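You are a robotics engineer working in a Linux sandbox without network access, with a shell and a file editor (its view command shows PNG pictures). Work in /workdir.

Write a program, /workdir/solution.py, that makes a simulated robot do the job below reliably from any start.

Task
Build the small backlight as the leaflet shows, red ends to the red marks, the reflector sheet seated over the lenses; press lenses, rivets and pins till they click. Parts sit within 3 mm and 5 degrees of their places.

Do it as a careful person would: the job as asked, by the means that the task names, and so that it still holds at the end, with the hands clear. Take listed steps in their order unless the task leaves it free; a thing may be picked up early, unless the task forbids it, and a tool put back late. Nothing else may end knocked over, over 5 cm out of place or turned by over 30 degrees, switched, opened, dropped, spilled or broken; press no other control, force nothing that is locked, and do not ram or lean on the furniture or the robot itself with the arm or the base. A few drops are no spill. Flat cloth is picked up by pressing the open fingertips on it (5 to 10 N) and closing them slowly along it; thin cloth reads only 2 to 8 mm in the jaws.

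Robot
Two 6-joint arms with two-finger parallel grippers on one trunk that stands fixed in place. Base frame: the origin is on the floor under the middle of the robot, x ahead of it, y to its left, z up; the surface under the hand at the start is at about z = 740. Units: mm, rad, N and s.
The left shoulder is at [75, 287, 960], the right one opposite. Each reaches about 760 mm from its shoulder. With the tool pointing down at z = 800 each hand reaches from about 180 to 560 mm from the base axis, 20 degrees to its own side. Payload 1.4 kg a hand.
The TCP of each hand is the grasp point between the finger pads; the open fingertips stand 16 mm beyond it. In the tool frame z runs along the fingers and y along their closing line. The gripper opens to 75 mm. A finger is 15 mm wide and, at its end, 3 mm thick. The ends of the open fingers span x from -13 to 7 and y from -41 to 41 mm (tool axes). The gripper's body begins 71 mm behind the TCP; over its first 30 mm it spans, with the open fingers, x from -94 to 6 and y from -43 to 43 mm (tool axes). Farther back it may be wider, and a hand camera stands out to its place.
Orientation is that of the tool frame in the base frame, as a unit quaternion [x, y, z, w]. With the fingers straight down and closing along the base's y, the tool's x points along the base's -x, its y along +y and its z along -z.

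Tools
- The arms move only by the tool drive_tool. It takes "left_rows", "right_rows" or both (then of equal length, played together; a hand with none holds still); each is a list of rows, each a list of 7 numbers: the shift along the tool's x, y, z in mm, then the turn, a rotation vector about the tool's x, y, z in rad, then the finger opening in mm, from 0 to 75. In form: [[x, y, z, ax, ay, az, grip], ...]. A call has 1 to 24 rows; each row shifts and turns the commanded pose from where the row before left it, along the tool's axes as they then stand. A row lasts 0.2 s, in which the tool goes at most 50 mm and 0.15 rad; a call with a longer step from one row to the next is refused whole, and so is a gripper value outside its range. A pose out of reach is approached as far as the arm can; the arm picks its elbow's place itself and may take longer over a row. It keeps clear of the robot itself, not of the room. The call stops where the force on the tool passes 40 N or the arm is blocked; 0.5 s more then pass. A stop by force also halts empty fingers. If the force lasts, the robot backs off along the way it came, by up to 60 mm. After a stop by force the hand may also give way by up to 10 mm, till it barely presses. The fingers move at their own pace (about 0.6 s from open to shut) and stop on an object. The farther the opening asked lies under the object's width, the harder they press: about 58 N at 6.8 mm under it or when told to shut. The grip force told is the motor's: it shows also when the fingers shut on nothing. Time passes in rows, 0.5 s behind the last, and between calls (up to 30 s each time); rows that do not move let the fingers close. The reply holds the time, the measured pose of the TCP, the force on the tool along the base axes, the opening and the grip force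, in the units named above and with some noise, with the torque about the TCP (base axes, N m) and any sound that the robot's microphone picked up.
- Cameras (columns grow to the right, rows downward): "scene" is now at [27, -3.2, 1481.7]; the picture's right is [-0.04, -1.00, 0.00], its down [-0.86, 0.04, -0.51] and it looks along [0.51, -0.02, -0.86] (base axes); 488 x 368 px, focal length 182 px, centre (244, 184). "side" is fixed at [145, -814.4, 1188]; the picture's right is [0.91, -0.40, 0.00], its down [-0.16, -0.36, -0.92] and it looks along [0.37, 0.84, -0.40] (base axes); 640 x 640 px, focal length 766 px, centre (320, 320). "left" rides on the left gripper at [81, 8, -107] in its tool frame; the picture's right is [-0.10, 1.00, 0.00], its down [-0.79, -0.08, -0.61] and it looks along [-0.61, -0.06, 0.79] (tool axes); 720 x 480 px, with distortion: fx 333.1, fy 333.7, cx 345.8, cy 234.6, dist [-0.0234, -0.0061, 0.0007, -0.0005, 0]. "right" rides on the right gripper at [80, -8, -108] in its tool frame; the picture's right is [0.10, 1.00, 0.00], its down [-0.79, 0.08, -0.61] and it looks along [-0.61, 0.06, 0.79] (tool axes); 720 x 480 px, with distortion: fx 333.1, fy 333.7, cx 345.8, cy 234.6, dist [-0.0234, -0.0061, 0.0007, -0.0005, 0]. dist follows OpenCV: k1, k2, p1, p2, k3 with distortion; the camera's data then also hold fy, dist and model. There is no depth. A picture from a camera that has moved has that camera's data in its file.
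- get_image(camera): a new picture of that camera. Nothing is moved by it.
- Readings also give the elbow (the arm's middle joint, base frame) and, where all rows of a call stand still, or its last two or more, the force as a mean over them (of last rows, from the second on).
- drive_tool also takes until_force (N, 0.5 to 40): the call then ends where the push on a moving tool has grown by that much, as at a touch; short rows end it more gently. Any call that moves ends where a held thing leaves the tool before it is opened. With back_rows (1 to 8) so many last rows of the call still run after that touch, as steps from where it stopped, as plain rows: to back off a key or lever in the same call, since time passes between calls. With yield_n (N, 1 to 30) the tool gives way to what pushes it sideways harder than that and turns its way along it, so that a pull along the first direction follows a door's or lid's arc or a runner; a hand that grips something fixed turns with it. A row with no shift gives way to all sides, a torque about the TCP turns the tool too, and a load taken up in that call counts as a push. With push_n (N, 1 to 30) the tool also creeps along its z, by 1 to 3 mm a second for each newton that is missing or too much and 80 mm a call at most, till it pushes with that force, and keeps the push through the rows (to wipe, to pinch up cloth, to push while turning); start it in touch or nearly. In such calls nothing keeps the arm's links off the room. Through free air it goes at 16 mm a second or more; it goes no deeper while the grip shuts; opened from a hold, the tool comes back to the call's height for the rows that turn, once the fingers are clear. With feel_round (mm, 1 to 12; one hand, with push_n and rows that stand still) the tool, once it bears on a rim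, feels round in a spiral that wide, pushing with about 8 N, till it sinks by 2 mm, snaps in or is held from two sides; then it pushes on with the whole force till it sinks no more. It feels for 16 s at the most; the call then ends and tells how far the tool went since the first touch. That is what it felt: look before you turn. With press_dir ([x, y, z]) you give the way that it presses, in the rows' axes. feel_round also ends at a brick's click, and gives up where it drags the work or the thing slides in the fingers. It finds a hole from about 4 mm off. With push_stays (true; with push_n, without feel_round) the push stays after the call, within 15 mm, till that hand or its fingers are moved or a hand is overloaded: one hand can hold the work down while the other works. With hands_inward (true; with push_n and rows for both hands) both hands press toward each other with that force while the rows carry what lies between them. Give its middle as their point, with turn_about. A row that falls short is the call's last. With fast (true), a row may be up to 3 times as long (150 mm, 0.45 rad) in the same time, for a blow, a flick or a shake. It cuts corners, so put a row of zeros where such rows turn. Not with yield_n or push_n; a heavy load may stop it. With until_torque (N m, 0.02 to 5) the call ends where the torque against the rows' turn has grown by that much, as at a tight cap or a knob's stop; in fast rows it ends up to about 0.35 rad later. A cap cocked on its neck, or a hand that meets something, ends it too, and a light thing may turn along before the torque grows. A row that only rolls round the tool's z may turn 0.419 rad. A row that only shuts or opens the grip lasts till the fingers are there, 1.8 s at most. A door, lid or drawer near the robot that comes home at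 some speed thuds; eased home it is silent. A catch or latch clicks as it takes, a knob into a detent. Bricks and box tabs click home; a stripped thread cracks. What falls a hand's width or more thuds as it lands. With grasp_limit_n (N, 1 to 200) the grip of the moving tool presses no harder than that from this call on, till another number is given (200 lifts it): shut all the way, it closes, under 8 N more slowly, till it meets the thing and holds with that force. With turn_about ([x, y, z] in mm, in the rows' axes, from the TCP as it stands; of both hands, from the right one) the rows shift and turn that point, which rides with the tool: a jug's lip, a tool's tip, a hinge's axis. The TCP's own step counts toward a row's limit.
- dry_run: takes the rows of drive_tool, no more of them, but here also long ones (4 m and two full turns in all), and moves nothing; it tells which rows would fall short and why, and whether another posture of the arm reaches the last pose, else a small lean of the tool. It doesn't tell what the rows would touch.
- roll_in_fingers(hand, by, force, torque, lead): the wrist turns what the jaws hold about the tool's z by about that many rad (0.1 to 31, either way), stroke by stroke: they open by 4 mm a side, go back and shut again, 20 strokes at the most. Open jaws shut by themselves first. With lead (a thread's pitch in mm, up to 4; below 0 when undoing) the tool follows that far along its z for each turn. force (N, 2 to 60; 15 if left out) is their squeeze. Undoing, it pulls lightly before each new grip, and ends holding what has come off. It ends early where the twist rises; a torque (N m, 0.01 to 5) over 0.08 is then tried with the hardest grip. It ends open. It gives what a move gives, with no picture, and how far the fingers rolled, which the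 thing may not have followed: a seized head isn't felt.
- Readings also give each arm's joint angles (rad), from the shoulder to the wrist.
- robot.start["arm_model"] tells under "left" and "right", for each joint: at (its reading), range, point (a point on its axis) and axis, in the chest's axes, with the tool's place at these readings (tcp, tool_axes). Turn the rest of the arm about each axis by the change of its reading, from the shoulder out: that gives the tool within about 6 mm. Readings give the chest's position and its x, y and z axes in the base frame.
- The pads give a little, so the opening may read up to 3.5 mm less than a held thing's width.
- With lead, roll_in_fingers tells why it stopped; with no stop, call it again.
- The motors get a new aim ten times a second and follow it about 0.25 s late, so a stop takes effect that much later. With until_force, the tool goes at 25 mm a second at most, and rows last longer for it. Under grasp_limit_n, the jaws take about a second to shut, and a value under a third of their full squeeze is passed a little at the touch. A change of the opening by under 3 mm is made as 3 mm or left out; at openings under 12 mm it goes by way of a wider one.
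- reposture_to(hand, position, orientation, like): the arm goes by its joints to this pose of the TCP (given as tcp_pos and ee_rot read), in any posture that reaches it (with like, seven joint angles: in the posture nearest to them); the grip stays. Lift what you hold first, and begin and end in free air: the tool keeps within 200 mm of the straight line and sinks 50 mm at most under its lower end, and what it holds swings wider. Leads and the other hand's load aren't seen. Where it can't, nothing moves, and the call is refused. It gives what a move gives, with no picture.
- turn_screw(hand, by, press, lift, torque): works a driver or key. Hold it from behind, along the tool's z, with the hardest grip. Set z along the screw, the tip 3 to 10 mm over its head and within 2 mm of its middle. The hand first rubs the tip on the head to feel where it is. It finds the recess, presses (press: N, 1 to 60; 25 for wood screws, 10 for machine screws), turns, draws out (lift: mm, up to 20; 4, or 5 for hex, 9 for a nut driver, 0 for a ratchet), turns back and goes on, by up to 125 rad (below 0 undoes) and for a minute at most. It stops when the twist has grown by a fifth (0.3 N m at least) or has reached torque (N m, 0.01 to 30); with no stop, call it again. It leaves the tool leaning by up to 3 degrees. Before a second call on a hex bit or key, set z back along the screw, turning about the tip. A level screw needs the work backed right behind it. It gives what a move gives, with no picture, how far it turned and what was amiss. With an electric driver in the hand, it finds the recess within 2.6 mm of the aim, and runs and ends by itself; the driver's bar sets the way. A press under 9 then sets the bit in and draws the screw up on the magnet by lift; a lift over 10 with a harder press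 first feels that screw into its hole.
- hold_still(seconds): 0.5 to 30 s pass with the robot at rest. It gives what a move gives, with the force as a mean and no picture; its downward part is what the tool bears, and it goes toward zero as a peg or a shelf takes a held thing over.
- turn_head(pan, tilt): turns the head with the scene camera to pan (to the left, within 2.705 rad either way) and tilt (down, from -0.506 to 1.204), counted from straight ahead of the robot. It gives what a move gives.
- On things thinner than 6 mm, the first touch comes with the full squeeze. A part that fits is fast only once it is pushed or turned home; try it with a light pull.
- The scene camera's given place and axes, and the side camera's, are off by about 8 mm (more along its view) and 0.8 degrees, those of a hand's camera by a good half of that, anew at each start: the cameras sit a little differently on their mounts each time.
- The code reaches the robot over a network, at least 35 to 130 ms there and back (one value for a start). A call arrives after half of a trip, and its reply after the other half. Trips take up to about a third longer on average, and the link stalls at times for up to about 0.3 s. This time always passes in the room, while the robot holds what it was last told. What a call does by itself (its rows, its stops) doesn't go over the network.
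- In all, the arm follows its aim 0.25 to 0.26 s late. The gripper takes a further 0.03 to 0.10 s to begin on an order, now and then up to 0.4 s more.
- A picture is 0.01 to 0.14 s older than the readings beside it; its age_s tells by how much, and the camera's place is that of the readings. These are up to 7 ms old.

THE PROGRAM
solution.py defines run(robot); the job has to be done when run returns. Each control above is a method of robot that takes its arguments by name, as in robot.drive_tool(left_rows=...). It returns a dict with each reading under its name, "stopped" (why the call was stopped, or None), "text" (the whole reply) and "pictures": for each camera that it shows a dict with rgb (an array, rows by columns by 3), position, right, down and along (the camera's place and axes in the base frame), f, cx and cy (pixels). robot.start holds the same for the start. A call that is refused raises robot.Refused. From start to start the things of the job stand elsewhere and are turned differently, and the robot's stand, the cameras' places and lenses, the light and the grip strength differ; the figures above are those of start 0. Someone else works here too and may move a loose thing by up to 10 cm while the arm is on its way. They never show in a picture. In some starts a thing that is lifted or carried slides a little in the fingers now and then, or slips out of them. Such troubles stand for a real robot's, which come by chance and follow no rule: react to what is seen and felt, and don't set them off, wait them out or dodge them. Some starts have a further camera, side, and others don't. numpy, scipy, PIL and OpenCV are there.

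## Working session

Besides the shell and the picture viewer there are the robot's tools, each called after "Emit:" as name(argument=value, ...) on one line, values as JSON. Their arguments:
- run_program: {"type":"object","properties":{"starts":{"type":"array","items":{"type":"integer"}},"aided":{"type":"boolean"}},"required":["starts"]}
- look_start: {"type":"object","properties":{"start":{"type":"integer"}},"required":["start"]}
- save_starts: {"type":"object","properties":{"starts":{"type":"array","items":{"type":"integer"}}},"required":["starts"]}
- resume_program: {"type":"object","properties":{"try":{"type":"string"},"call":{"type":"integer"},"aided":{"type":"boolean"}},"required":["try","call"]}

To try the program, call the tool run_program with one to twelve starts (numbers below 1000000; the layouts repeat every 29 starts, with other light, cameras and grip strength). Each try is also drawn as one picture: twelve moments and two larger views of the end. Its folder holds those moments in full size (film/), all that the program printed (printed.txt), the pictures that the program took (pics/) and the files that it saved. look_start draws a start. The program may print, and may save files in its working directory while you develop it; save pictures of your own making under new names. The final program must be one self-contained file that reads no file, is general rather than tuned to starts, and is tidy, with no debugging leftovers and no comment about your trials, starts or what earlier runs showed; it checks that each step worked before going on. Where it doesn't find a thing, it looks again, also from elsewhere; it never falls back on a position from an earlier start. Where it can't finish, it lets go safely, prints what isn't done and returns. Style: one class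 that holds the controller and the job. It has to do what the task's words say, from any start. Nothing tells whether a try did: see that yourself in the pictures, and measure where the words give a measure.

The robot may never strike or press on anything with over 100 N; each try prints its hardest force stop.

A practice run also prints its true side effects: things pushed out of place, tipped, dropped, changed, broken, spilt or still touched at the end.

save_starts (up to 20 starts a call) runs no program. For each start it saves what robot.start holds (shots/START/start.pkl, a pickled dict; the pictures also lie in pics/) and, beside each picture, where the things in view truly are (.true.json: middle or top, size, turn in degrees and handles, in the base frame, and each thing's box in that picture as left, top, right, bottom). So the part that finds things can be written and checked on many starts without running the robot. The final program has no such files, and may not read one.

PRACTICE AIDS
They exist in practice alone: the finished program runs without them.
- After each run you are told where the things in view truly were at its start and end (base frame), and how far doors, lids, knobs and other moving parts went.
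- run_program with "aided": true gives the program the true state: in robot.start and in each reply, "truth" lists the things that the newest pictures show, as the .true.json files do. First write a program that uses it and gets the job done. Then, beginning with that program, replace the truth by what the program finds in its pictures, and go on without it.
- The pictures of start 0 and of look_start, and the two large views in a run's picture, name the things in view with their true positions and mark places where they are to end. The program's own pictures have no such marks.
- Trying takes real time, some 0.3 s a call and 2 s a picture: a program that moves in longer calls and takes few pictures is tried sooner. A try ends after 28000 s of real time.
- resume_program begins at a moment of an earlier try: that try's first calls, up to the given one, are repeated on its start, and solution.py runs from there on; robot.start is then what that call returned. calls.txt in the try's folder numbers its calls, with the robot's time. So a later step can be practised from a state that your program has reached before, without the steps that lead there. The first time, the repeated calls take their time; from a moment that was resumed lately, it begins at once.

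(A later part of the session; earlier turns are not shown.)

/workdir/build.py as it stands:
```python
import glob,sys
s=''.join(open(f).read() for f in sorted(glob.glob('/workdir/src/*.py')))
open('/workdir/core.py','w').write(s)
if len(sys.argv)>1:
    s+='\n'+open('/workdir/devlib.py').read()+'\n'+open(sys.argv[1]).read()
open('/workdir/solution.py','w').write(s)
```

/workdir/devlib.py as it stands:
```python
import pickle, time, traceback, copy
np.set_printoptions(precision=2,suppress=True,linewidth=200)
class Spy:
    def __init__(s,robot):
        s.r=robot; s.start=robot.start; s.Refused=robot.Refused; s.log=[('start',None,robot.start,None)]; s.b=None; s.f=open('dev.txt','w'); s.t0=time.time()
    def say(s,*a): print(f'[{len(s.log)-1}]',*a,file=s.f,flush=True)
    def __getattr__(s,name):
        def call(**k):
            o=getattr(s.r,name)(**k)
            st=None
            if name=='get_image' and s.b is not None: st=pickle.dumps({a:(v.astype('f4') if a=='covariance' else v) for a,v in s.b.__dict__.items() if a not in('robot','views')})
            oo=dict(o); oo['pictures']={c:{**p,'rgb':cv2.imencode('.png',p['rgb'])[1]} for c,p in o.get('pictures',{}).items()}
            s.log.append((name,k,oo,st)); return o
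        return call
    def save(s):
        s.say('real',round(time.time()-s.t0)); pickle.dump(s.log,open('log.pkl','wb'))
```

View /workdir/tmp/m.png

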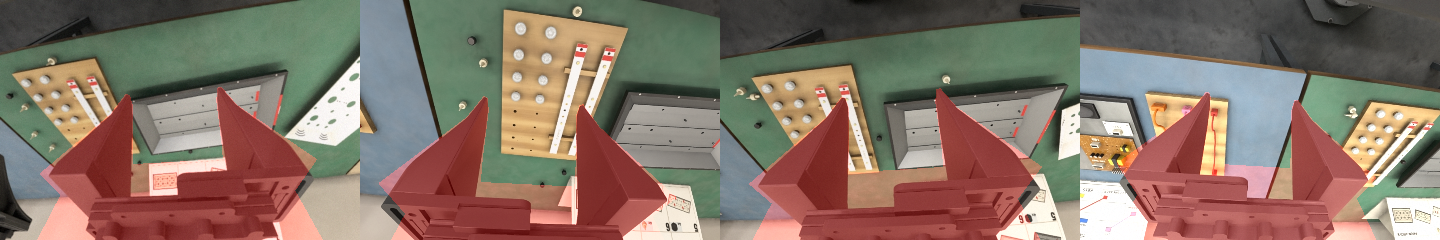

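```bash
cd /workdir && ls && ls src tmp runs && wc -l src/*.py devlib.py build.py
```

```text
__pycache__
an.py
ba.py
build.py
core.py
devlib.py
kin.py
mont.py
pics
runs
shots
solution.py
src
start0
tmp
xlib.py
runs:
003_start0
004_start0
004_start29
005_start0

src:
00_head.py
10_kin.py
20_filter.py
30_vision.py
40_motion.py

tmp:
b1.py
b2.py
b3.py
b4.py
b5.py
c1.py
f1.py
f2.py
g1.py
kin0.py
layouts.txt
m.png
m0.png
m15.png
m2.png
obs1.pkl
obs2.pkl
pnp.pkl
t_survey.py
  152 src/00_head.py
   66 src/10_kin.py
  108 src/20_filter.py
  189 src/30_vision.py
   39 src/40_motion.py
   16 devlib.py
    6 build.py
  576 total
```

```bash
cd /workdir && cat src/00_head.py src/10_kin.py src/20_filter.py
```

```text
"""Builds the small backlight: strips, lenses, reflector sheet, rivets, pins.

The arms' readings are off by millimetres and degrees, so everything is guided
by the hand cameras. Each camera is calibrated on the outline of its own
fingers. One Kalman filter then learns the errors of both arms together with
the places of all things, from the round marks that the things carry.
Poses are 4 x 4 matrices; units are mm, rad and N.
"""
import itertools
from types import SimpleNamespace as Record

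import cv2
import numpy as np
from scipy import ndimage

DEG = np.pi / 180
HANDS = ("left", "right")
UP = np.array([0.0, 0.0, 1.0])

# The arms. Joint angles count from the posture with the upper arm upright, the
# forearm level and the tool down; the left arm is the mirror of the right one.
SHOULDER = {"left": np.array([60.0, 300, 960]), "right": np.array([60.0, -300, 960])}
JOINT_SIGN = {"left": np.array([-1.0, 1, 1, 1, -1, -1]), "right": np.ones(6)}
JOINT_ZERO = np.array([0, 0, 1, 1, 1, 0]) * np.pi / 2
JOINT_AXES = np.array([[0.0, 0, 1], [0, 1, 0], [0, 1, 0], [0, 1, 0], [-1, 0, 0], [0, 0, -1]])
LINKS = np.array([[20, 0, 0], [0, 0, 264], [245, 0, 60], [0, 0, -74], [0, 0, 0], [-44, 0, -166.3]])
JOINT_LOW = np.array([-2.5, -1.53, 0.25, -1.53, 0.04, -2.059]) - JOINT_ZERO
JOINT_HIGH = np.array([2.5, 2.05, 3.05, 1.535, 3.1, 2.059]) - JOINT_ZERO

# Spread of an arm's errors: turn and shift of its foot, joint offsets, sag of
# four joints, turn and shift of the tool, and the play of the joints.
ARM_SPREAD = np.r_[[1.2 * DEG] * 3, 14, 14, 10, np.array([2, 2, 2, 4, 3, 3]) * DEG,
                   np.array([0.3, 0.3, 0.4, 0.7]) * DEG, [0.4 * DEG] * 3, [0.6] * 3,
                   np.array([0.1, 0.04, 0.04, 0.08, 0.08, 0.12]) * DEG]
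PLAY = slice(22, 28)

# Corners of a finger's outline in tool axes (y from its inner face), and the
# stretches between them that show against the background.
FINGER = np.array([[4.9, 0.15, 16], [5.6, 2.63, 16.37], [5.4, 7.6, -10.9],
                   [5.9, 14.35, -28], [-6.1, 0.03, 15.7], [-31.5, 0.45, -14]])
FINGER_EDGES = ((0, 1, 0.35, 0.65, 3), (1, 2, 0.12, 0.8, 12), (2, 3, 0.3, 1, 8),
                (4, 0, 0.25, 0.8, 5), (5, 4, 0.3, 0.9, 10))
FINGER_HULLS = (np.vstack([FINGER[[0, 1, 2, 4, 5]], [[5.4, 0, -11], [-6, 2.5, 15.7]]]),
                np.vstack([FINGER[[2, 3, 5]], [[5.4, 0, -11], [6, 0, -60], [6, 30, -60],
                                               [-75, 0, -55], [-75, 30, -60]]]))

# Heights in the base frame.
TABLE = 740.0
BOARD_TOP = 752.0
PAN_FLOOR = 747.0
PAN_RAILS = 750.0
PAN_RIM = 778.0

# Places in the pan, whose x runs away from the red end.
STRIP_ROWS = (-34.0, 34.0)
LED_STEPS = (-103.0, -35.0, 35.0, 103.0)
RIVET_HOLES = tuple((x, y) for x in (-70.0, 70.0) for y in (-59.0, 59.0))
PIN_HOLES = tuple((x, 0.0) for x in (-125.0, -69.0, 69.0, 125.0))

# Round marks of the large things: x, y, z (from the underside), radius, look.
DARK, BRIGHT, YELLOW = range(3)
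MARKS = {
    "pan": np.array([(x, y, 10, 2.75, DARK) for x, y in PIN_HOLES]
                    + [(x, y, 10, 2.0, DARK) for x, y in RIVET_HOLES]
                    + [(x, y, 38.3, 1.9, BRIGHT) for x in range(-160, 161, 80) for y in (-106, 106)]),
    "board": np.array([(x, y, 12, r, DARK) for x in (25, 65, 105, 145)
                       for y, r in ((-25, 2.55), (-75, 3.55))]),
    "sheet": np.array([(x, y, 0.6, 10.5, DARK) for x in LED_STEPS for y in STRIP_ROWS]
                      + [(x, y, 0.6, 4.5, DARK) for x in (-126, 0, 126) for y in STRIP_ROWS]
                      + [(x, y, 0.6, 4.5, DARK) for x, y in PIN_HOLES]
                      + [(x, y, 0.6, 3.7, DARK) for x, y in RIVET_HOLES]),
    "strip": np.array([(x, 0, 2, 2.5, DARK) for x in (-126, 0)]
                      + [(x, 0, 5.3, 2.0, YELLOW) for x in LED_STEPS]),
}
HALF_SIZE = {"pan": (184, 109), "board": (165, 102), "sheet": (174, 99), "strip": (135, 9)}


def shift(x=0.0, y=0.0, z=0.0):
    pose = np.eye(4)
    pose[:3, 3] = x, y, z
    return pose


def turn(x=0.0, y=0.0, z=0.0):
    pose = np.eye(4)
    pose[:3, :3] = cv2.Rodrigues(np.array([x, y, z], float))[0]
    return pose


def turn_of(pose):
    """The rotation vector of a pose."""
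    rotation = pose[:3, :3]
    sine = (rotation - rotation.T)[[2, 0, 1], [1, 2, 0]] / 2
    size = np.linalg.norm(sine)
    return sine * np.arctan2(size, (np.trace(rotation) - 1) / 2) / max(size, 1e-12)


def inverse(pose):
    result = np.eye(4)
    result[:3, :3] = pose[:3, :3].T
    result[:3, 3] = -pose[:3, 3] @ pose[:3, :3]
    return result


def apply(pose, points):
    return np.asarray(points, float) @ pose[:3, :3].T + pose[:3, 3]


def wrap(angle):
    return (angle + np.pi) % (2 * np.pi) - np.pi


def length(vectors):
    return np.linalg.norm(vectors, axis=-1)


def slopes(function, at, steps):
    """The value of a function and its Jacobian, by finite differences."""
    value = function(at)
    columns = [(function(at + step * unit) - value) / step for step, unit in zip(steps, np.eye(len(at)))]
    return value, np.array(columns).T


def pointing_down(heading, lean=0.0):
    """The tool with its camera facing `heading`, the fingers leaning that way by `lean`."""
    return turn(z=heading) @ turn(y=np.pi - lean)


class BacklightBuilder:
    """The controller of the two arms and the job."""

    def __init__(self, robot):
        self.robot = robot
        self.reading = robot.start
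        self.state = np.zeros(0)
        self.covariance = np.zeros((0, 0))
        self.things = []
        self.arms = {}
        for hand in HANDS:
            picture = robot.start["pictures"][hand]
            camera = shift(*picture["position"])
            camera[:3, :3] = np.array([picture["right"], picture["down"], picture["along"]]).T
            tool = self.forward(hand, self.joints(hand))
            mount = inverse(tool) @ camera
            self.arms[hand] = Record(
                command=tool, grip=float(np.clip(self.reading[hand + "_width"], 0, 75)), held=None,
                mount=shift(*mount[:3, 3]) @ turn(*turn_of(mount)), seen_at=self.joints(hand),
                focal=np.array([picture["f"], picture.get("fy", picture["f"])]),
                centre=np.array([picture["cx"], picture["cy"]]),
                distortion=np.array(picture.get("dist", np.zeros(5)), float),
                index=self.add_states(np.zeros(len(ARM_SPREAD)), ARM_SPREAD))

    # ------------------------------------------------------------ kinematics

    @staticmethod
    def forward(hand, joints):
        pose = shift(*SHOULDER[hand])
        for axis, angle, link in zip(JOINT_AXES, joints, LINKS):
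            pose[:3, :3] = pose[:3, :3] @ cv2.Rodrigues(axis * angle)[0]
            pose[:3, 3] += pose[:3, :3] @ link
        pose[:3, [0, 2]] *= -1
        return pose

    @staticmethod
    def backward(hand, pose):
        """The joint angles for a tool pose, or None if the arm is too short."""
        wrist = pose[:3, 3] + LINKS[5, 2] * pose[:3, 2] + LINKS[5, 0] * pose[:3, 0] - SHOULDER[hand]
        swing = np.arctan2(wrist[1], wrist[0])
        rest = (turn(z=-swing) @ pose)[:3, :3] * [-1, 1, -1]
        pitch = np.arctan2(rest[0, 2], rest[2, 2])
        out = np.hypot(wrist[0], wrist[1]) - LINKS[0, 0] - LINKS[3, 2] * np.sin(pitch)
        up = wrist[2] - LINKS[3, 2] * np.cos(pitch)
        upper, fore = length(LINKS[1:3])
        cosine = (out ** 2 + up ** 2 - upper ** 2 - fore ** 2) / (2 * upper * fore)
        if abs(cosine) > 1:
            return None
        bend = np.arccos(cosine)
        shoulder = np.arctan2(out, up) - np.arctan2(fore * np.sin(bend), upper + fore * cosine)
        elbow = bend - np.arctan2(LINKS[2, 0], LINKS[2, 2])
        return np.array([swing, shoulder, elbow, pitch - shoulder - elbow,
                         np.arcsin(np.clip(rest[1, 2], -1, 1)), -np.arctan2(rest[1, 0], rest[1, 1])])

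    def joints(self, hand):
        """The joint readings, refined by the finer reading of the TCP."""
        read = np.delete(self.reading[hand + "_joint angles"], 2)
        joints = JOINT_SIGN[hand] * (read - JOINT_ZERO)
        tcp, jacobian = slopes(lambda q: self.forward(hand, q)[:3, 3], joints, [1e-5] * 6)
        gap = np.array(self.reading[hand + "_tcp_pos"]) - tcp
        return joints + jacobian.T @ np.linalg.solve(jacobian @ jacobian.T + 3000 * np.eye(3), gap)

    @staticmethod
    def joint_errors(joints, errors):
        levers = [np.sin(joints[1]), np.cos(joints[1:3].sum()), -np.sin(joints[1:4].sum()), -np.sin(joints[4])]
        return errors[6:12] + np.r_[0, errors[12:16] * levers, 0] + errors[PLAY]

    @staticmethod
    def end_errors(hand, errors):
        foot = shift(*(SHOULDER[hand] + errors[3:6])) @ turn(*errors[:3]) @ shift(*-SHOULDER[hand])
        return foot, shift(*errors[19:22]) @ turn(*errors[16:19])

    def tool_pose(self, hand, joints=None, errors=None):
        """Where the tool truly is at these joint readings, as far as known."""
        joints = self.joints(hand) if joints is None else joints
        errors = self.state[self.arms[hand].index] if errors is None else errors
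        foot, tool = self.end_errors(hand, errors)
        return foot @ self.forward(hand, joints + self.joint_errors(joints, errors)) @ tool

    def joints_for(self, hand, pose, margin=0.0):
        """The joint readings at which the tool truly has this pose, or None."""
        errors = self.state[self.arms[hand].index]
        foot, tool = self.end_errors(hand, errors)
        true = self.backward(hand, inverse(foot) @ pose @ inverse(tool))
        if true is None:
            return None
        joints = true - self.joint_errors(true - errors[6:12], errors)
        within = np.all(joints > JOINT_LOW + margin) and np.all(joints < JOINT_HIGH - margin)
        return joints if within else None

    # ---------------------------------------------------------------- filter

    def add_states(self, values, spread):
        index = np.arange(len(values)) + len(self.state)
        self.state = np.r_[self.state, values]
        self.covariance = np.pad(self.covariance, (0, len(values)))
        self.covariance[index, index] = np.square(spread)
        return index

    def add_thing(self, kind, place, rest, spread):
        """A thing at `place` (x, y, heading); `rest` is its height and how it lies."""
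        thing = Record(kind=kind, rest=rest, index=self.add_states(np.zeros(3), np.ones(3)),
                       hand=None, in_hand=None, seat=None, lost=False, failures=0)
        self.set_place(thing, place, spread)
        self.things.append(thing)
        return thing

    def set_place(self, thing, place, spread):
        self.state[thing.index] = place
        self.covariance[thing.index, :] = self.covariance[:, thing.index] = 0
        self.loosen(thing, spread)

    def loosen(self, thing, spread):
        lever = 200 if thing.kind in MARKS else 10
        self.covariance[thing.index, thing.index] += np.square([spread, spread, spread / lever])

    def pose_of(self, thing, place=None):
        x, y, heading = self.state[thing.index] if place is None else place
        return shift(x, y) @ turn(z=heading) @ thing.rest

    def all_of(self, *kinds):
        return [t for t in self.things if t.kind in kinds and not t.lost]

    def forget_play(self, hand, joints):
        """The joints come to rest elsewhere in their play after each move."""
        arm = self.arms[hand]
        moved = np.abs(joints - arm.seen_at).max()
        keep = 0.95 if moved < 4e-4 else 0.6 * np.exp(-moved / 0.1)
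        index = arm.index[PLAY]
        self.state[index] *= keep
        self.covariance[index, :] *= keep
        self.covariance[:, index] *= keep
        self.covariance[index, index] += (1 - keep ** 2) * ARM_SPREAD[PLAY] ** 2
        self.covariance[arm.index, arm.index] += (0.004 * ARM_SPREAD) ** 2
        arm.seen_at = joints

    def expectation(self, view, thing, points, at=None):
        """Pixels at which points of a thing should show, their Jacobian, and the states that it is over."""
        arm = self.arms[view.hand]
        index = np.r_[arm.index, thing.index]

        def pixels(values):
            camera = self.tool_pose(view.hand, view.joints, values[:-3]) @ arm.mount
            return self.project(view, apply(self.pose_of(thing, values[-3:]), points), camera).ravel()

        at = self.state[index] if at is None else at[index]
        return *slopes(pixels, at, [1e-5] * len(index)), index

    def absorb(self, view, thing, points, pixels, noise):
        """Iterated Kalman update with points of a thing that were seen at these pixels."""
        state, weights = self.state, np.ones(len(points))
        for _ in range(4):
            expected, jacobian, index = self.expectation(view, thing, points, state)
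            gap = np.ravel(pixels) - expected + jacobian @ (state - self.state)[index]
            cross = self.covariance[:, index] @ jacobian.T
            gain = cross @ np.linalg.inv(jacobian @ cross[index] + np.diag(np.repeat(noise ** 2 / weights, 2)))
            state = self.state + gain @ gap
            left = length((gap - jacobian @ (state - self.state)[index]).reshape(-1, 2))
            weights = 1 / (1 + (left / (2 * noise)) ** 2)
        self.state = state
        self.covariance = self.covariance - gain @ cross.T
        self.covariance = (self.covariance + self.covariance.T) / 2
        view.camera = self.tool_pose(view.hand, view.joints) @ self.arms[view.hand].mount
        return left

    @staticmethod
    def associate(expected, covariance, candidates):
        """Picks for as many marks as possible a candidate pixel, so that all agree with each other."""
        best, best_score = {}, 0.0
        for first, options in enumerate(candidates):
            for pixel in options:
                mean, spread, chosen, score = expected.copy(), covariance.copy(), {}, 0.0
                offers = [(first, pixel)]
                while offers:
                    costs = []
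                    for mark, offer in offers:
                        rows = slice(2 * mark, 2 * mark + 2)
                        gap = offer - mean[rows]
                        costs.append(gap @ np.linalg.solve(spread[rows, rows], gap))
                    if min(costs) > 14:
                        break
                    mark, offer = offers[int(np.argmin(costs))]
                    rows = slice(2 * mark, 2 * mark + 2)
                    gain = spread[:, rows] @ np.linalg.inv(spread[rows, rows])
                    mean = mean + gain @ (offer - mean[rows])
                    spread = spread - gain @ spread[rows, :]
                    if not chosen:
                        offers = [(m, o) for m, some in enumerate(candidates) for o in some]
                        costs = [min(costs)] * len(offers)
                    chosen[mark] = offer
                    score += 1 - min(costs) / 20
                    offers = [o for o, cost in zip(offers, costs) if o[0] != mark and cost < 40]
                if score > best_score:
                    best, best_score = chosen, score
            if len(best) >= max(4, 0.8 * sum(len(some) > 0 for some in candidates)) and first > 3:
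                break
        return best
```

```bash
cd /workdir && cat src/30_vision.py src/40_motion.py devlib.py build.py tmp/t_survey.py
```

```text
    # ---------------------------------------------------------------- vision

    def photo(self, hand):
        arm = self.arms[hand]
        picture = self.robot.get_image(camera=hand)["pictures"][hand]
        joints = self.joints(hand)
        self.forget_play(hand, joints)
        view = Record(hand=hand, rgb=np.asarray(picture["rgb"], np.float32), joints=joints,
                      opening=self.reading[hand + "_width"], camera=self.tool_pose(hand, joints) @ arm.mount)
        view.free = self.free_pixels(view)
        return view

    def project(self, view, points, camera=None):
        arm = self.arms[view.hand]
        local = apply(inverse(view.camera if camera is None else camera), points)
        flat = local[..., :2] / np.maximum(local[..., 2:], 1e-3)
        x, y = flat[..., 0], flat[..., 1]
        square = np.minimum(x * x + y * y, 2.5)
        k1, k2, p1, p2, k3 = arm.distortion
        radial = 1 + square * (k1 + square * (k2 + square * k3))
        near = square < 2.5
        bent = np.stack([x * radial + near * (2 * p1 * x * y + p2 * (square + 2 * x * x)),
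                         y * radial + near * (2 * p2 * x * y + p1 * (square + 2 * y * y))], -1)
        return np.clip(bent * arm.focal + arm.centre, -5000, 5000)

    def point_at(self, view, pixels, height):
        """Where the rays of these pixels meet a level plane."""
        arm = self.arms[view.hand]
        flat = ((np.asarray(pixels, float) - arm.centre) / arm.focal).reshape(-1, 1, 2)
        flat = cv2.undistortPoints(flat, np.eye(3), arm.distortion)[:, 0]
        rays = np.c_[flat, np.ones(len(flat))] @ view.camera[:3, :3].T
        origin = view.camera[:3, 3]
        return origin + rays * ((height - origin[2]) / np.minimum(rays[:, 2], -1e-3))[:, None]

    @staticmethod
    def sample(image, pixels):
        pixels = np.asarray(pixels, np.float32)
        grid = pixels if pixels.ndim == 3 else pixels[None]
        values = cv2.remap(image, grid[..., 0], grid[..., 1], cv2.INTER_LINEAR)
        return values if pixels.ndim == 3 else values[0]

    def free_pixels(self, view):
        """1 where the picture isn't covered by the gripper, else 0."""
        mount = self.arms[view.hand].mount
        hulls = [(hull + [0, view.opening / 2, 0]) * [1, side, 1] for hull in FINGER_HULLS for side in (1, -1)]
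        hulls.append(np.array(list(itertools.product((6, -60), (-50, 0, 50), (-57, -100)))))
        free = np.ones(view.rgb.shape[:2], np.uint8)
        for hull in hulls:
            cv2.fillConvexPoly(free, cv2.convexHull(self.project(view, hull, mount).round().astype(np.int32)), 0)
        return cv2.erode(free, np.ones((3, 3))).astype(np.float32)

    def steps_across(self, image, pixels, normals, reach):
        """Offsets along each normal, and how fast the image's value grows there."""
        offsets = np.arange(-reach - 2, reach + 2.1, 0.5)
        line = pixels[:, None] + offsets[:, None] * normals[:, None]
        along = normals[:, None, ::-1] * [0.7, -0.7]
        profile = sum(self.sample(image, line + side * along) for side in (-1, 0, 1)) / 3
        return offsets[3:-3], 2 * ndimage.gaussian_filter1d(profile, 1.6, axis=1, order=1)[:, 3:-3]

    @staticmethod
    def nearest_peaks(offsets, values):
        """For each row, the offset and height of its strongest peak, near ones preferred."""
        before, here, after = values[:, :-2], values[:, 1:-1], values[:, 2:]
        merit = here * np.exp(-0.5 * (offsets[1:-1] / offsets[-1]) ** 2) * (here > before) * (here >= after)
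        at = np.arange(len(values)), merit.argmax(1)
        bend = np.minimum(before[at] - 2 * here[at] + after[at], -1e-6)
        fine = np.clip(0.25 * (before[at] - after[at]) / bend, -0.25, 0.25)
        return offsets[1:-1][at[1]] + fine, np.where(merit[at] > 0, here[at], 0)

    def finger_outline(self, view, mount):
        points, ahead = [], []
        for side in (1, -1):
            corners = (FINGER + [0, view.opening / 2, 0]) * [1, side, 1]
            for a, b, start, end, count in FINGER_EDGES[:5 if view.opening > 40 else 3]:
                edge = corners[b] - corners[a]
                points.append(corners[a] + np.linspace(start, end, count)[:, None] * edge)
                ahead.append(points[-1] + 0.01 * side * edge)
        pixels = self.project(view, np.vstack(points), mount)
        along = self.project(view, np.vstack(ahead), mount) - pixels
        return pixels, along[:, ::-1] * [1, -1] / length(along)[:, None]

    def calibrate_mount(self, views):
        """Finds how the camera sits on the hand from the fingers' outline; tells whether it fits."""
        arm = self.arms[views[0].hand]
        shades = [np.log(view.rgb[..., 1] + 10) for view in views]
        gradients = [np.dstack([ndimage.gaussian_filter(shade, 3, order=order) for order in ((0, 1), (1, 0))])
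                     for shade in shades]

        def mount(values):
            return arm.mount @ shift(*values[:3]) @ turn(*values[3:6])

        grid = np.array(list(itertools.product(np.arange(-20, 20.1, 1), repeat=2)))
        trials = []
        for depth in np.arange(-24, 24.1, 2):
            merit = 0
            for view, gradient in zip(views, gradients):
                at = np.array([0, 0, depth, 0, 0, 0])
                normals = self.finger_outline(view, mount(at))[1]
                pixels, jacobian = slopes(lambda v: self.finger_outline(view, mount(v))[0].ravel(), at, [0.01] * 2)
                moved = (pixels + grid @ jacobian.T).reshape(len(grid), -1, 2)
                merit = merit + np.tanh(12 * (self.sample(gradient, moved) * normals).sum(-1)).sum(1)
            trials.append((merit.max(), *grid[merit.argmax()], depth))
        values = np.r_[max(trials)[1:], 0, 0, 0, 0]
        prior = 0.3 / np.array([10, 10, 10, 0.4 * DEG, 0.4 * DEG, 0.4 * DEG, 0.3])
        for reach in (5, 4, 3, 2, 2, 2):
            rows, gaps = [], []
            for view in views:
                pixels, normals = self.finger_outline(view, mount(values))
                found, strength = self.nearest_peaks(*self.steps_across(view.rgb[..., 1], pixels, normals, reach))
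                jacobian = slopes(lambda v: (self.finger_outline(view, mount(v))[0] * normals).sum(1) + v[6],
                                  values, [1e-4] * 7)[1]
                rows.append(jacobian[strength > 5])
                gaps.append(found[strength > 5] - values[6])
            rows, gaps = np.vstack(rows), np.concatenate(gaps)
            weighted = rows.T / (1 + (gaps / (0.08 * reach ** 2)) ** 2)
            values = values + np.linalg.solve(weighted @ rows + np.diag(prior ** 2),
                                              weighted @ gaps - prior ** 2 * values)
        if np.sum(np.abs(gaps) < 0.6) < 25 * len(views):
            return False
        arm.mount = mount(values)
        for view in views:
            view.camera = self.tool_pose(view.hand, view.joints) @ arm.mount
            view.free = self.free_pixels(view)
        return True

    def find_discs(self, view, pose, mark, reach):
        """Pixels of the discs that look like this mark within `reach` of its place."""
        x, y, z, radius, look = mark
        middle = apply(pose, [x, y, z])
        sight = view.camera[:3, 3] - middle
        grain = length(sight) / self.arms[view.hand].focal[0]
        facing = sight @ pose[:3, 2] / length(sight)
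        if facing < 0.3 or radius * facing < 1.1 * grain:
            return []
        step = radius / 6
        rim = radius + {DARK: max(1.4, 0.35 * radius), BRIGHT: 1.2, YELLOW: 2.0}[look]
        half = int(np.ceil(rim / step))
        span = np.arange(-half - int(reach / step) - 2, half + int(reach / step) + 3) * step
        plane = np.stack(np.broadcast_arrays(x + span[None], y + span[:, None], z), -1)
        pixels = self.project(view, apply(pose, plane))
        colour = self.sample(view.rgb, pixels)
        shade = colour.mean(2)
        patch = {DARK: -shade, BRIGHT: shade, YELLOW: colour[..., :2].mean(2) - colour[..., 2]}[look]
        distance = np.hypot(*np.mgrid[-half:half + 1, -half:half + 1]) * step
        window = (distance <= rim).astype(np.float32) / np.sum(distance <= rim)
        disc = 0.5 - 0.5 * np.tanh((distance - radius) / (1.1 * grain))
        disc = (disc - np.sum(disc * window)).astype(np.float32)
        power = np.sum(disc * disc * window)

        def mean(image, kernel=window):
            return cv2.matchTemplate(image, kernel.astype(np.float32), cv2.TM_CCORR)

        contrast = mean(patch, disc * window) / power
        match = contrast * np.sqrt(power / np.maximum(mean(patch * patch) - mean(patch) ** 2, 1))
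        good = ((match > 0.72) & (contrast > 0.16 * mean(shade)) & (match == ndimage.maximum_filter(match, 5))
                & (mean(self.sample(view.free, pixels)) > 0.98))
        found = []
        for row, column in sorted(np.argwhere(good[1:-1, 1:-1]) + 1, key=lambda at: -match[tuple(at)])[:6]:
            lines = match[row, column - 1:column + 2], match[row - 1:row + 2, column]
            fine = [0.5 * (a - c) / min(a - 2 * b + c, -1e-9) for a, b, c in lines]
            found.append(self.project(view, apply(pose, plane[row + half, column + half] + np.r_[fine, 0] * step)))
        return found

    def match_marks(self, view, pose, marks, expected, covariance):
        """The marks that are seen, as {number: pixel}, given where they are expected and how surely."""
        spread = np.sqrt(np.diag(covariance).reshape(-1, 2).max(1))
        grain = length(apply(pose, marks[:, :3]) - view.camera[:3, 3]) / self.arms[view.hand].focal[0]
        size = np.array(view.free.shape[::-1])
        inside = np.all(np.abs(expected.reshape(-1, 2) - size / 2) < size / 2 + np.minimum(spread, 40)[:, None], 1)
        candidates = [self.find_discs(view, pose, mark, np.clip(4 * s * g, 2.5, 60)) if seen else []
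                      for mark, s, g, seen in zip(marks, spread, grain, inside)]
        noise = np.repeat(0.5 + 0.03 * np.minimum(spread, 60), 2)
        return self.associate(expected, covariance + np.diag(noise ** 2), candidates)

    def track(self, view, thing, least=3):
        """Looks for a large thing's marks, learns from them and tells how many there were."""
        marks = self.open_marks(thing)
        expected, jacobian, index = self.expectation(view, thing, marks[:, :3])
        covariance = jacobian @ self.covariance[np.ix_(index, index)] @ jacobian.T
        seen = self.match_marks(view, self.pose_of(thing), marks, expected, covariance)
        if len(seen) < least:
            return 0
        marks = marks[list(seen)]
        self.absorb(view, thing, marks[:, :3], list(seen.values()), np.where(marks[:, 4] == DARK, 0.25, 0.5))
        return len(seen)

    def open_marks(self, thing):
        return MARKS[thing.kind]

    # ---------------------------------------------------------------- motion

    def drive(self, hand, poses, still=1, **options):
        """Sends the commanded pose along `poses`; tells whether the call was stopped on the way."""
        arm = self.arms[hand]
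        path = [arm.command]
        for pose in poses:
            start = path[-1]
            way, twist = pose[:3, 3] - start[:3, 3], turn_of(inverse(start) @ pose)
            count = int(max(length(way) / 48, length(twist) / 0.147)) + 1
            path += [shift(*(way * k / count)) @ start @ turn(*(twist * k / count)) for k in range(1, count + 1)]
        path += [path[-1]] * still
        for first in range(0, len(path) - 1, 24):
            part = path[first:first + 25]
            steps = [inverse(a) @ b for a, b in zip(part, part[1:])]
            rows = [[float(v) for v in (*step[:3, 3], *turn_of(step), arm.grip)] for step in steps]
            self.reading = self.robot.drive_tool(**{hand + "_rows": rows}, **options)
            arm.command = part[-1]
            if self.reading["stopped"] or "push_n" in options:
                arm.command = self.forward(hand, self.joints(hand))
                break
        return bool(self.reading["stopped"])

    def set_grip(self, hand, opening, force=None):
        self.arms[hand].grip = float(opening)
        self.drive(hand, [], **({"grasp_limit_n": force} if force else {}))
        return self.reading[hand + "_width"]

    def sweep(self, hand, start, end):
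        """Postures from one to another, a row apart."""
        probe = [self.forward(hand, q) for q in np.linspace(start, end, 7)]
        rows = max(max(length(b[:3, 3] - a[:3, 3]) / 45, length(turn_of(inverse(a) @ b)) / 0.14)
                   for a, b in zip(probe, probe[1:]))
        return list(np.linspace(start, end, int(6 * rows) + 2)[1:])

    def travel(self, hand, pose):
        goal = self.joints_for(hand, pose)
        self.drive(hand, [self.forward(hand, q) for q in self.sweep(hand, self.joints(hand), goal)], still=2)

import pickle, time, traceback, copy
np.set_printoptions(precision=2,suppress=True,linewidth=200)
class Spy:
    def __init__(s,robot):
        s.r=robot; s.start=robot.start; s.Refused=robot.Refused; s.log=[('start',None,robot.start,None)]; s.b=None; s.f=open('dev.txt','w'); s.t0=time.time()
    def say(s,*a): print(f'[{len(s.log)-1}]',*a,file=s.f,flush=True)
    def __getattr__(s,name):
        def call(**k):
            o=getattr(s.r,name)(**k)
            st=None
            if name=='get_image' and s.b is not None: st=pickle.dumps({a:(v.astype('f4') if a=='covariance' else v) for a,v in s.b.__dict__.items() if a not in('robot','views')})
            oo=dict(o); oo['pictures']={c:{**p,'rgb':cv2.imencode('.png',p['rgb'])[1]} for c,p in o.get('pictures',{}).items()}
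            s.log.append((name,k,oo,st)); return o
        return call
    def save(s):
        s.say('real',round(time.time()-s.t0)); pickle.dump(s.log,open('log.pkl','wb'))
import glob,sys
s=''.join(open(f).read() for f in sorted(glob.glob('/workdir/src/*.py')))
open('/workdir/core.py','w').write(s)
if len(sys.argv)>1:
    s+='\n'+open('/workdir/devlib.py').read()+'\n'+open(sys.argv[1]).read()
open('/workdir/solution.py','w').write(s)
def run(robot):
    r=Spy(robot); b=r.b=BacklightBuilder(r)
    try:
        def view(h,az,rad,z,lean,tw=0):
            p=SHOULDER[h]*[1,1,0]+[rad*np.cos(az*DEG),rad*np.sin(az*DEG),z]
            b.travel(h,shift(*p)@pointing_down((az+tw)*DEG,lean*DEG)); return b.photo(h)
        for h,azs in (('left',(-30,5,40)),('right',(-10,30))):
            V=[]
            for i,az in enumerate(azs):
                b.arms[h].grip=75 if i==0 else 20
                V.append(view(h,az,340,1060,12))
            m=b.arms[h].mount; print(b.calibrate_mount(V),(inverse(m)@b.arms[h].mount)[:3,3],turn_of(inverse(m)@b.arms[h].mount)/DEG)
    finally: r.save()
```

```bash
cd /workdir && cat an.py mont.py && cat tmp/layouts.txt | head -80 && ls shots/0 shots/0/pics runs/004_start0 | head -60
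```

```text
import pickle, numpy as np, cv2
from kin import *
from mont import mont
np.set_printoptions(precision=2,suppress=True,linewidth=200)
def load(run):
    L=pickle.load(open(f'/workdir/runs/{run}/log.pkl','rb')); V=[]; last=L[0][2]
    for i,e in enumerate(L):
        n,k,o=e[:3]
        if 'left_tcp_pos' in o: last=o
        if n=='get_image':
            h=k['camera']; c=o['pictures'][h]
            v=dict(i=i,h=h,tag=e[3],rgb=c['rgb'],R=camR(c),p=np.array(c['position']),rd=last,pic=c,truth=o.get('truth'))
            if h in BASE: v['q']=canon(h,last[h+'_joint angles']); v['w']=last[h+'_width']; v['tcp']=np.array(last[h+'_tcp_pos'])
            V.append(v)
    return V
def proj(R,p,P):
    c=(np.atleast_2d(P)-p)@R
    return cv2.projectPoints(c,np.zeros(3),np.zeros(3),K,DIST)[0][:,0]
def rays(uv):
    n=cv2.undistortPoints(np.array(uv,float).reshape(-1,1,2),K,DIST)[:,0]
    return np.c_[n,np.ones(len(n))]
def hit(R,p,uv,z):
    d=rays(uv)@R.T
    return p+d*((z-p[2])/d[:,2])[:,None]
def ortho(rgb,R,p,c,yaw,size,z,s=2):
    xs=(np.arange(size[0]*s)+.5)/s-size[0]/2; ys=size[1]/2-(np.arange(size[1]*s)+.5)/s
    Xg,Yg=np.meshgrid(xs,ys); P=np.c_[Xg.ravel(),Yg.ravel(),0*Xg.ravel()]@Rz(yaw).T+[c[0],c[1],z]
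    cc=(P-p)@R; ok=(cc[:,2]>1)&(np.hypot(cc[:,0],cc[:,1])<1.6*cc[:,2])
    x=cc[:,0]/cc[:,2];y=cc[:,1]/cc[:,2];r=x*x+y*y;k=1+DIST[0]*r+DIST[1]*r*r
    u=(x*k+2*DIST[2]*x*y+DIST[3]*(r+2*x*x))*K[0,0]+K[0,2]; v=(y*k+DIST[2]*(r+2*y*y)+2*DIST[3]*x*y)*K[1,1]+K[1,2]
    u[~ok]=-9
    return cv2.remap(rgb,u.reshape(Xg.shape).astype('f4'),v.reshape(Xg.shape).astype('f4'),cv2.INTER_CUBIC)
def save(name,im): cv2.imwrite('/workdir/tmp/'+name+'.png',im[...,::-1] if im.ndim==3 else im)
def edges(g,uv,n,reach,soft=None):
    s=np.arange(-reach-2,reach+2.01,.5); t=np.c_[-n[:,1],n[:,0]]
    pr=0
    for k in (-1,0,1):
        m=(uv[:,None]+s[None,:,None]*n[:,None]+k*t[:,None]*.7).astype('f4')
        pr=pr+cv2.remap(g,m[...,0],m[...,1],cv2.INTER_LINEAR,borderMode=cv2.BORDER_REPLICATE)/3
    from scipy import ndimage as ni
    d=ni.gaussian_filter1d(pr,1.6,axis=1,order=1)*2
    sc=d*np.exp(-.5*(s/(soft or reach))**2); sc[:,:4]=sc[:,-4:]=-1e9
    pk=(d>=np.roll(d,1,1))&(d>=np.roll(d,-1,1)); sc[~pk]=-1e9
    i=np.clip(sc.argmax(1),1,len(s)-2); r=np.arange(len(uv)); a,b,c=d[r,i-1],d[r,i],d[r,i+1]
    return s[i]+.25*(a-c)/np.minimum(a-2*b+c,-1e-6),np.where(sc[r,i]>0,b,0)
import sys, cv2, numpy as np
def mont(ims, cols, labels=None):
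    h=max(i.shape[0] for i in ims); w=max(i.shape[1] for i in ims)
    rows=(len(ims)+cols-1)//cols
    out=np.zeros((rows*h,cols*w,3),np.uint8)
    for k,i in enumerate(ims):
        r,c=divmod(k,cols)
        out[r*h:r*h+i.shape[0],c*w:c*w+i.shape[1]]=i
        if labels: cv2.putText(out,str(labels[k]),(c*w+4,r*h+16),0,0.55,(0,255,255),2)
    return out
0 ['scene', 'right', 'left', 'side'] [-0.1, 0.2, 960.0]
     clip-on lens [([310, -230, 765], -90), ([436, -280, 765], -90), 8]
     push rivet [([641, 73, 749], -132), ([682, -120, 749], 154), ([341, -365, 749], 163), ([756, -175, 749], -159)]
     short backlight strip [([455, -123, 765], 0), ([455, -173, 765], 0)]
     small backlight pan [([487, 126, 759], -87)]
     small reflector sheet [([473, 517, 753], 159)]
1 ['scene', 'right', 'left', 'side'] [0.2, 0.0, 960.1]
     clip-on lens [([302, -103, 765], -90), ([428, -153, 765], -90), 8]
     push rivet [([650, 83, 749], -95), ([616, -313, 749], 56), ([607, 245, 749], -161), ([640, 146, 749], 34)]
     short backlight strip [([447, 4, 765], 0), ([447, -46, 765], 0)]
     small backlight pan [([468, 233, 759], -89)]
     small reflector sheet [([466, 597, 753], -170)]
2 ['scene', 'right', 'left', 'side'] [-0.0, -0.0, 960.1]
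     clip-on lens [([320, -283, 765], -91), ([446, -335, 765], -91), 8]
     push rivet [([721, -308, 749], -89), ([674, -403, 749], 33), ([762, -208, 749], 161), ([625, -414, 747], 17)]
     short backlight strip [([466, -178, 765], -1), ([466, -228, 765], -1)]
     small backlight pan [([488, 88, 759], 77)]
     small reflector sheet [([436, 425, 753], 180)]
3 ['scene', 'right', 'left', 'side'] [-0.1, -0.1, 960.0]
     clip-on lens [([360, -230, 765], -90), ([486, -280, 765], -90), 8]
     push rivet [([630, -363, 749], -46), ([354, -14, 749], -8), ([705, -311, 749], -113), ([724, 181, 749], 165)]
     short backlight strip [([505, -123, 765], 0), ([505, -173, 765], 0)]
     small backlight pan [([522, 128, 759], -91)]
     small reflector sheet [([504, 531, 753], 128)]
4 ['scene', 'right', 'left', 'side'] [-0.1, -0.0, 960.0]
     clip-on lens [([370, -187, 765], -89), ([497, -235, 765], -89), 8]
     push rivet [([352, -8, 749], 53), ([464, -296, 749], -23), ([767, -123, 749], -1), ([432, -30, 749], -83)]
     short backlight strip [([514, -78, 765], 1), ([515, -128, 765], 1)]
     small backlight pan [([500, 187, 759], -90)]
     small reflector sheet [([508, 552, 753], -4)]
5 ['scene', 'right', 'left', 'side'] [-0.1, -0.0, 960.0]
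     clip-on lens [([260, -130, 765], -90), ([386, -180, 765], -90), 8]
     push rivet [([471, -316, 749], -41), ([534, -245, 749], -17), ([632, 3, 749], 136), ([306, -254, 749], 78)]
     short backlight strip [([405, -23, 765], 0), ([405, -73, 765], 0)]
     small backlight pan [([433, 212, 759], -94)]
     small reflector sheet [([446, 579, 753], 3)]
6 ['scene', 'right', 'left', 'side'] [0.1, -0.1, 960.2]
     clip-on lens [([310, -230, 765], -90), ([436, -280, 765], -90), 8]
     push rivet [([425, -62, 749], 3), ([481, -279, 752], -92), ([701, -360, 749], -60), ([631, -73, 749], -76)]
     short backlight strip [([455, -123, 765], 0), ([455, -173, 765], 0)]
     small backlight pan [([481, 178, 759], -94)]
     small reflector sheet [([517, 552, 753], 24)]
7 ['scene', 'right', 'left', 'side'] [0.2, -0.2, 959.9]
     clip-on lens [([360, -80, 765], -90), ([486, -130, 765], -90), 8]
     push rivet [([456, -219, 749], -152), ([762, -115, 749], 11), ([661, 274, 749], -129), ([532, 73, 749], 114)]
     short backlight strip [([505, 27, 765], 0), ([505, -23, 765], 0)]
     small backlight pan [([523, 289, 759], -89)]
     small reflector sheet [([506, 698, 753], -67)]
8 ['scene', 'right', 'left', 'side'] [-0.0, 0.2, 959.9]
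     clip-on lens [([310, -130, 765], -90), ([436, -180, 765], -90), 8]
     push rivet [([496, -290, 749], 36), ([575, -235, 749], 108), ([583, 121, 749], 87), ([646, 176, 749], 122)]
     short backlight strip [([455, -23, 765], 0), ([455, -73, 765], 0)]
     small backlight pan [([442, 243, 759], -87)]
     small reflector sheet [([470, 602, 753], -4)]
9 ['scene', 'right', 'left', 'side'] [0.1, -0.1, 960.0]
     clip-on lens [([260, -180, 765], -90), ([386, -230, 765], -90), 8]
     push rivet [([635, -111, 749], -166), ([419, -301, 749], -59), ([616, -72, 749], 76), ([470, -364, 749], 9)]
     short backlight strip [([405, -73, 765], 0), ([405, -123, 765], 0)]
     small backlight pan [([416, 176, 759], -82)]
     small reflector sheet [([423, 571, 753], 151)]
10 ['scene', 'right', 'left', 'side'] [0.0, -0.1, 960.2]
     clip-on lens [([310, -80, 765], -90), ([436, -130, 765], -90), 8]
     push rivet [([282, 132, 749], 93), ([542, -203, 749], -134), ([334, 133, 749], -172), ([673, 129, 749], -52)]
     short backlight strip [([455, 27, 765], 0), ([455, -23, 765], 0)]
     small backlight pan [([506, 272, 759], -91)]
     small reflector sheet [([565, 639, 753], -157)]
11 ['scene', 'right', 'left', 'side'] [-0.2, 0.0, 960.1]
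     clip-on lens [([307, -106, 765], -94), ([430, -164, 765], -94), 8]
     push rivet [([610, -257, 749], -108), ([751, -142, 749], 175), ([405, -247, 749], -150), ([666, -53, 749], -86)]
     short backlight strip [([459, -9, 765], -4), ([456, -59, 765], -4)]
     small backlight pan [([462, 231, 759], 6)]
     small reflector sheet [([544, 622, 753], 19)]
12 ['scene', 'right', 'left', 'side'] [-0.1, -0.1, 960.1]
     clip-on lens [([310, -130, 765], -90), ([436, -180, 765], -90), 8]
     push rivet [([327, 112, 749], 20), ([325, -260, 749], -3), ([670, 54, 749], 63), ([454, -242, 749], -167)]
     short backlight strip [([455, -23, 765], 0), ([455, -73, 765], 0)]
     small backlight pan [([492, 213, 759], -92)]
     small reflector sheet [([402, 609, 753], -85)]
13 ['scene', 'right', 'left', 'side'] [-0.1, -0.1, 959.9]
     clip-on lens [([360, -230, 765], -90), ([486, -280, 765], -90), 8]
runs/004_start0:
calls.txt
film
film.png
log.pkl
pics
printed.txt
solution.py

shots/0:
pics
start.pkl

shots/0/pics:
000_left.json
000_left.png
000_left.true.json
000_right.json
000_right.png
000_right.true.json
000_scene.json
000_scene.png
000_scene.true.json
000_side.json
000_side.png
000_side.true.json
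```

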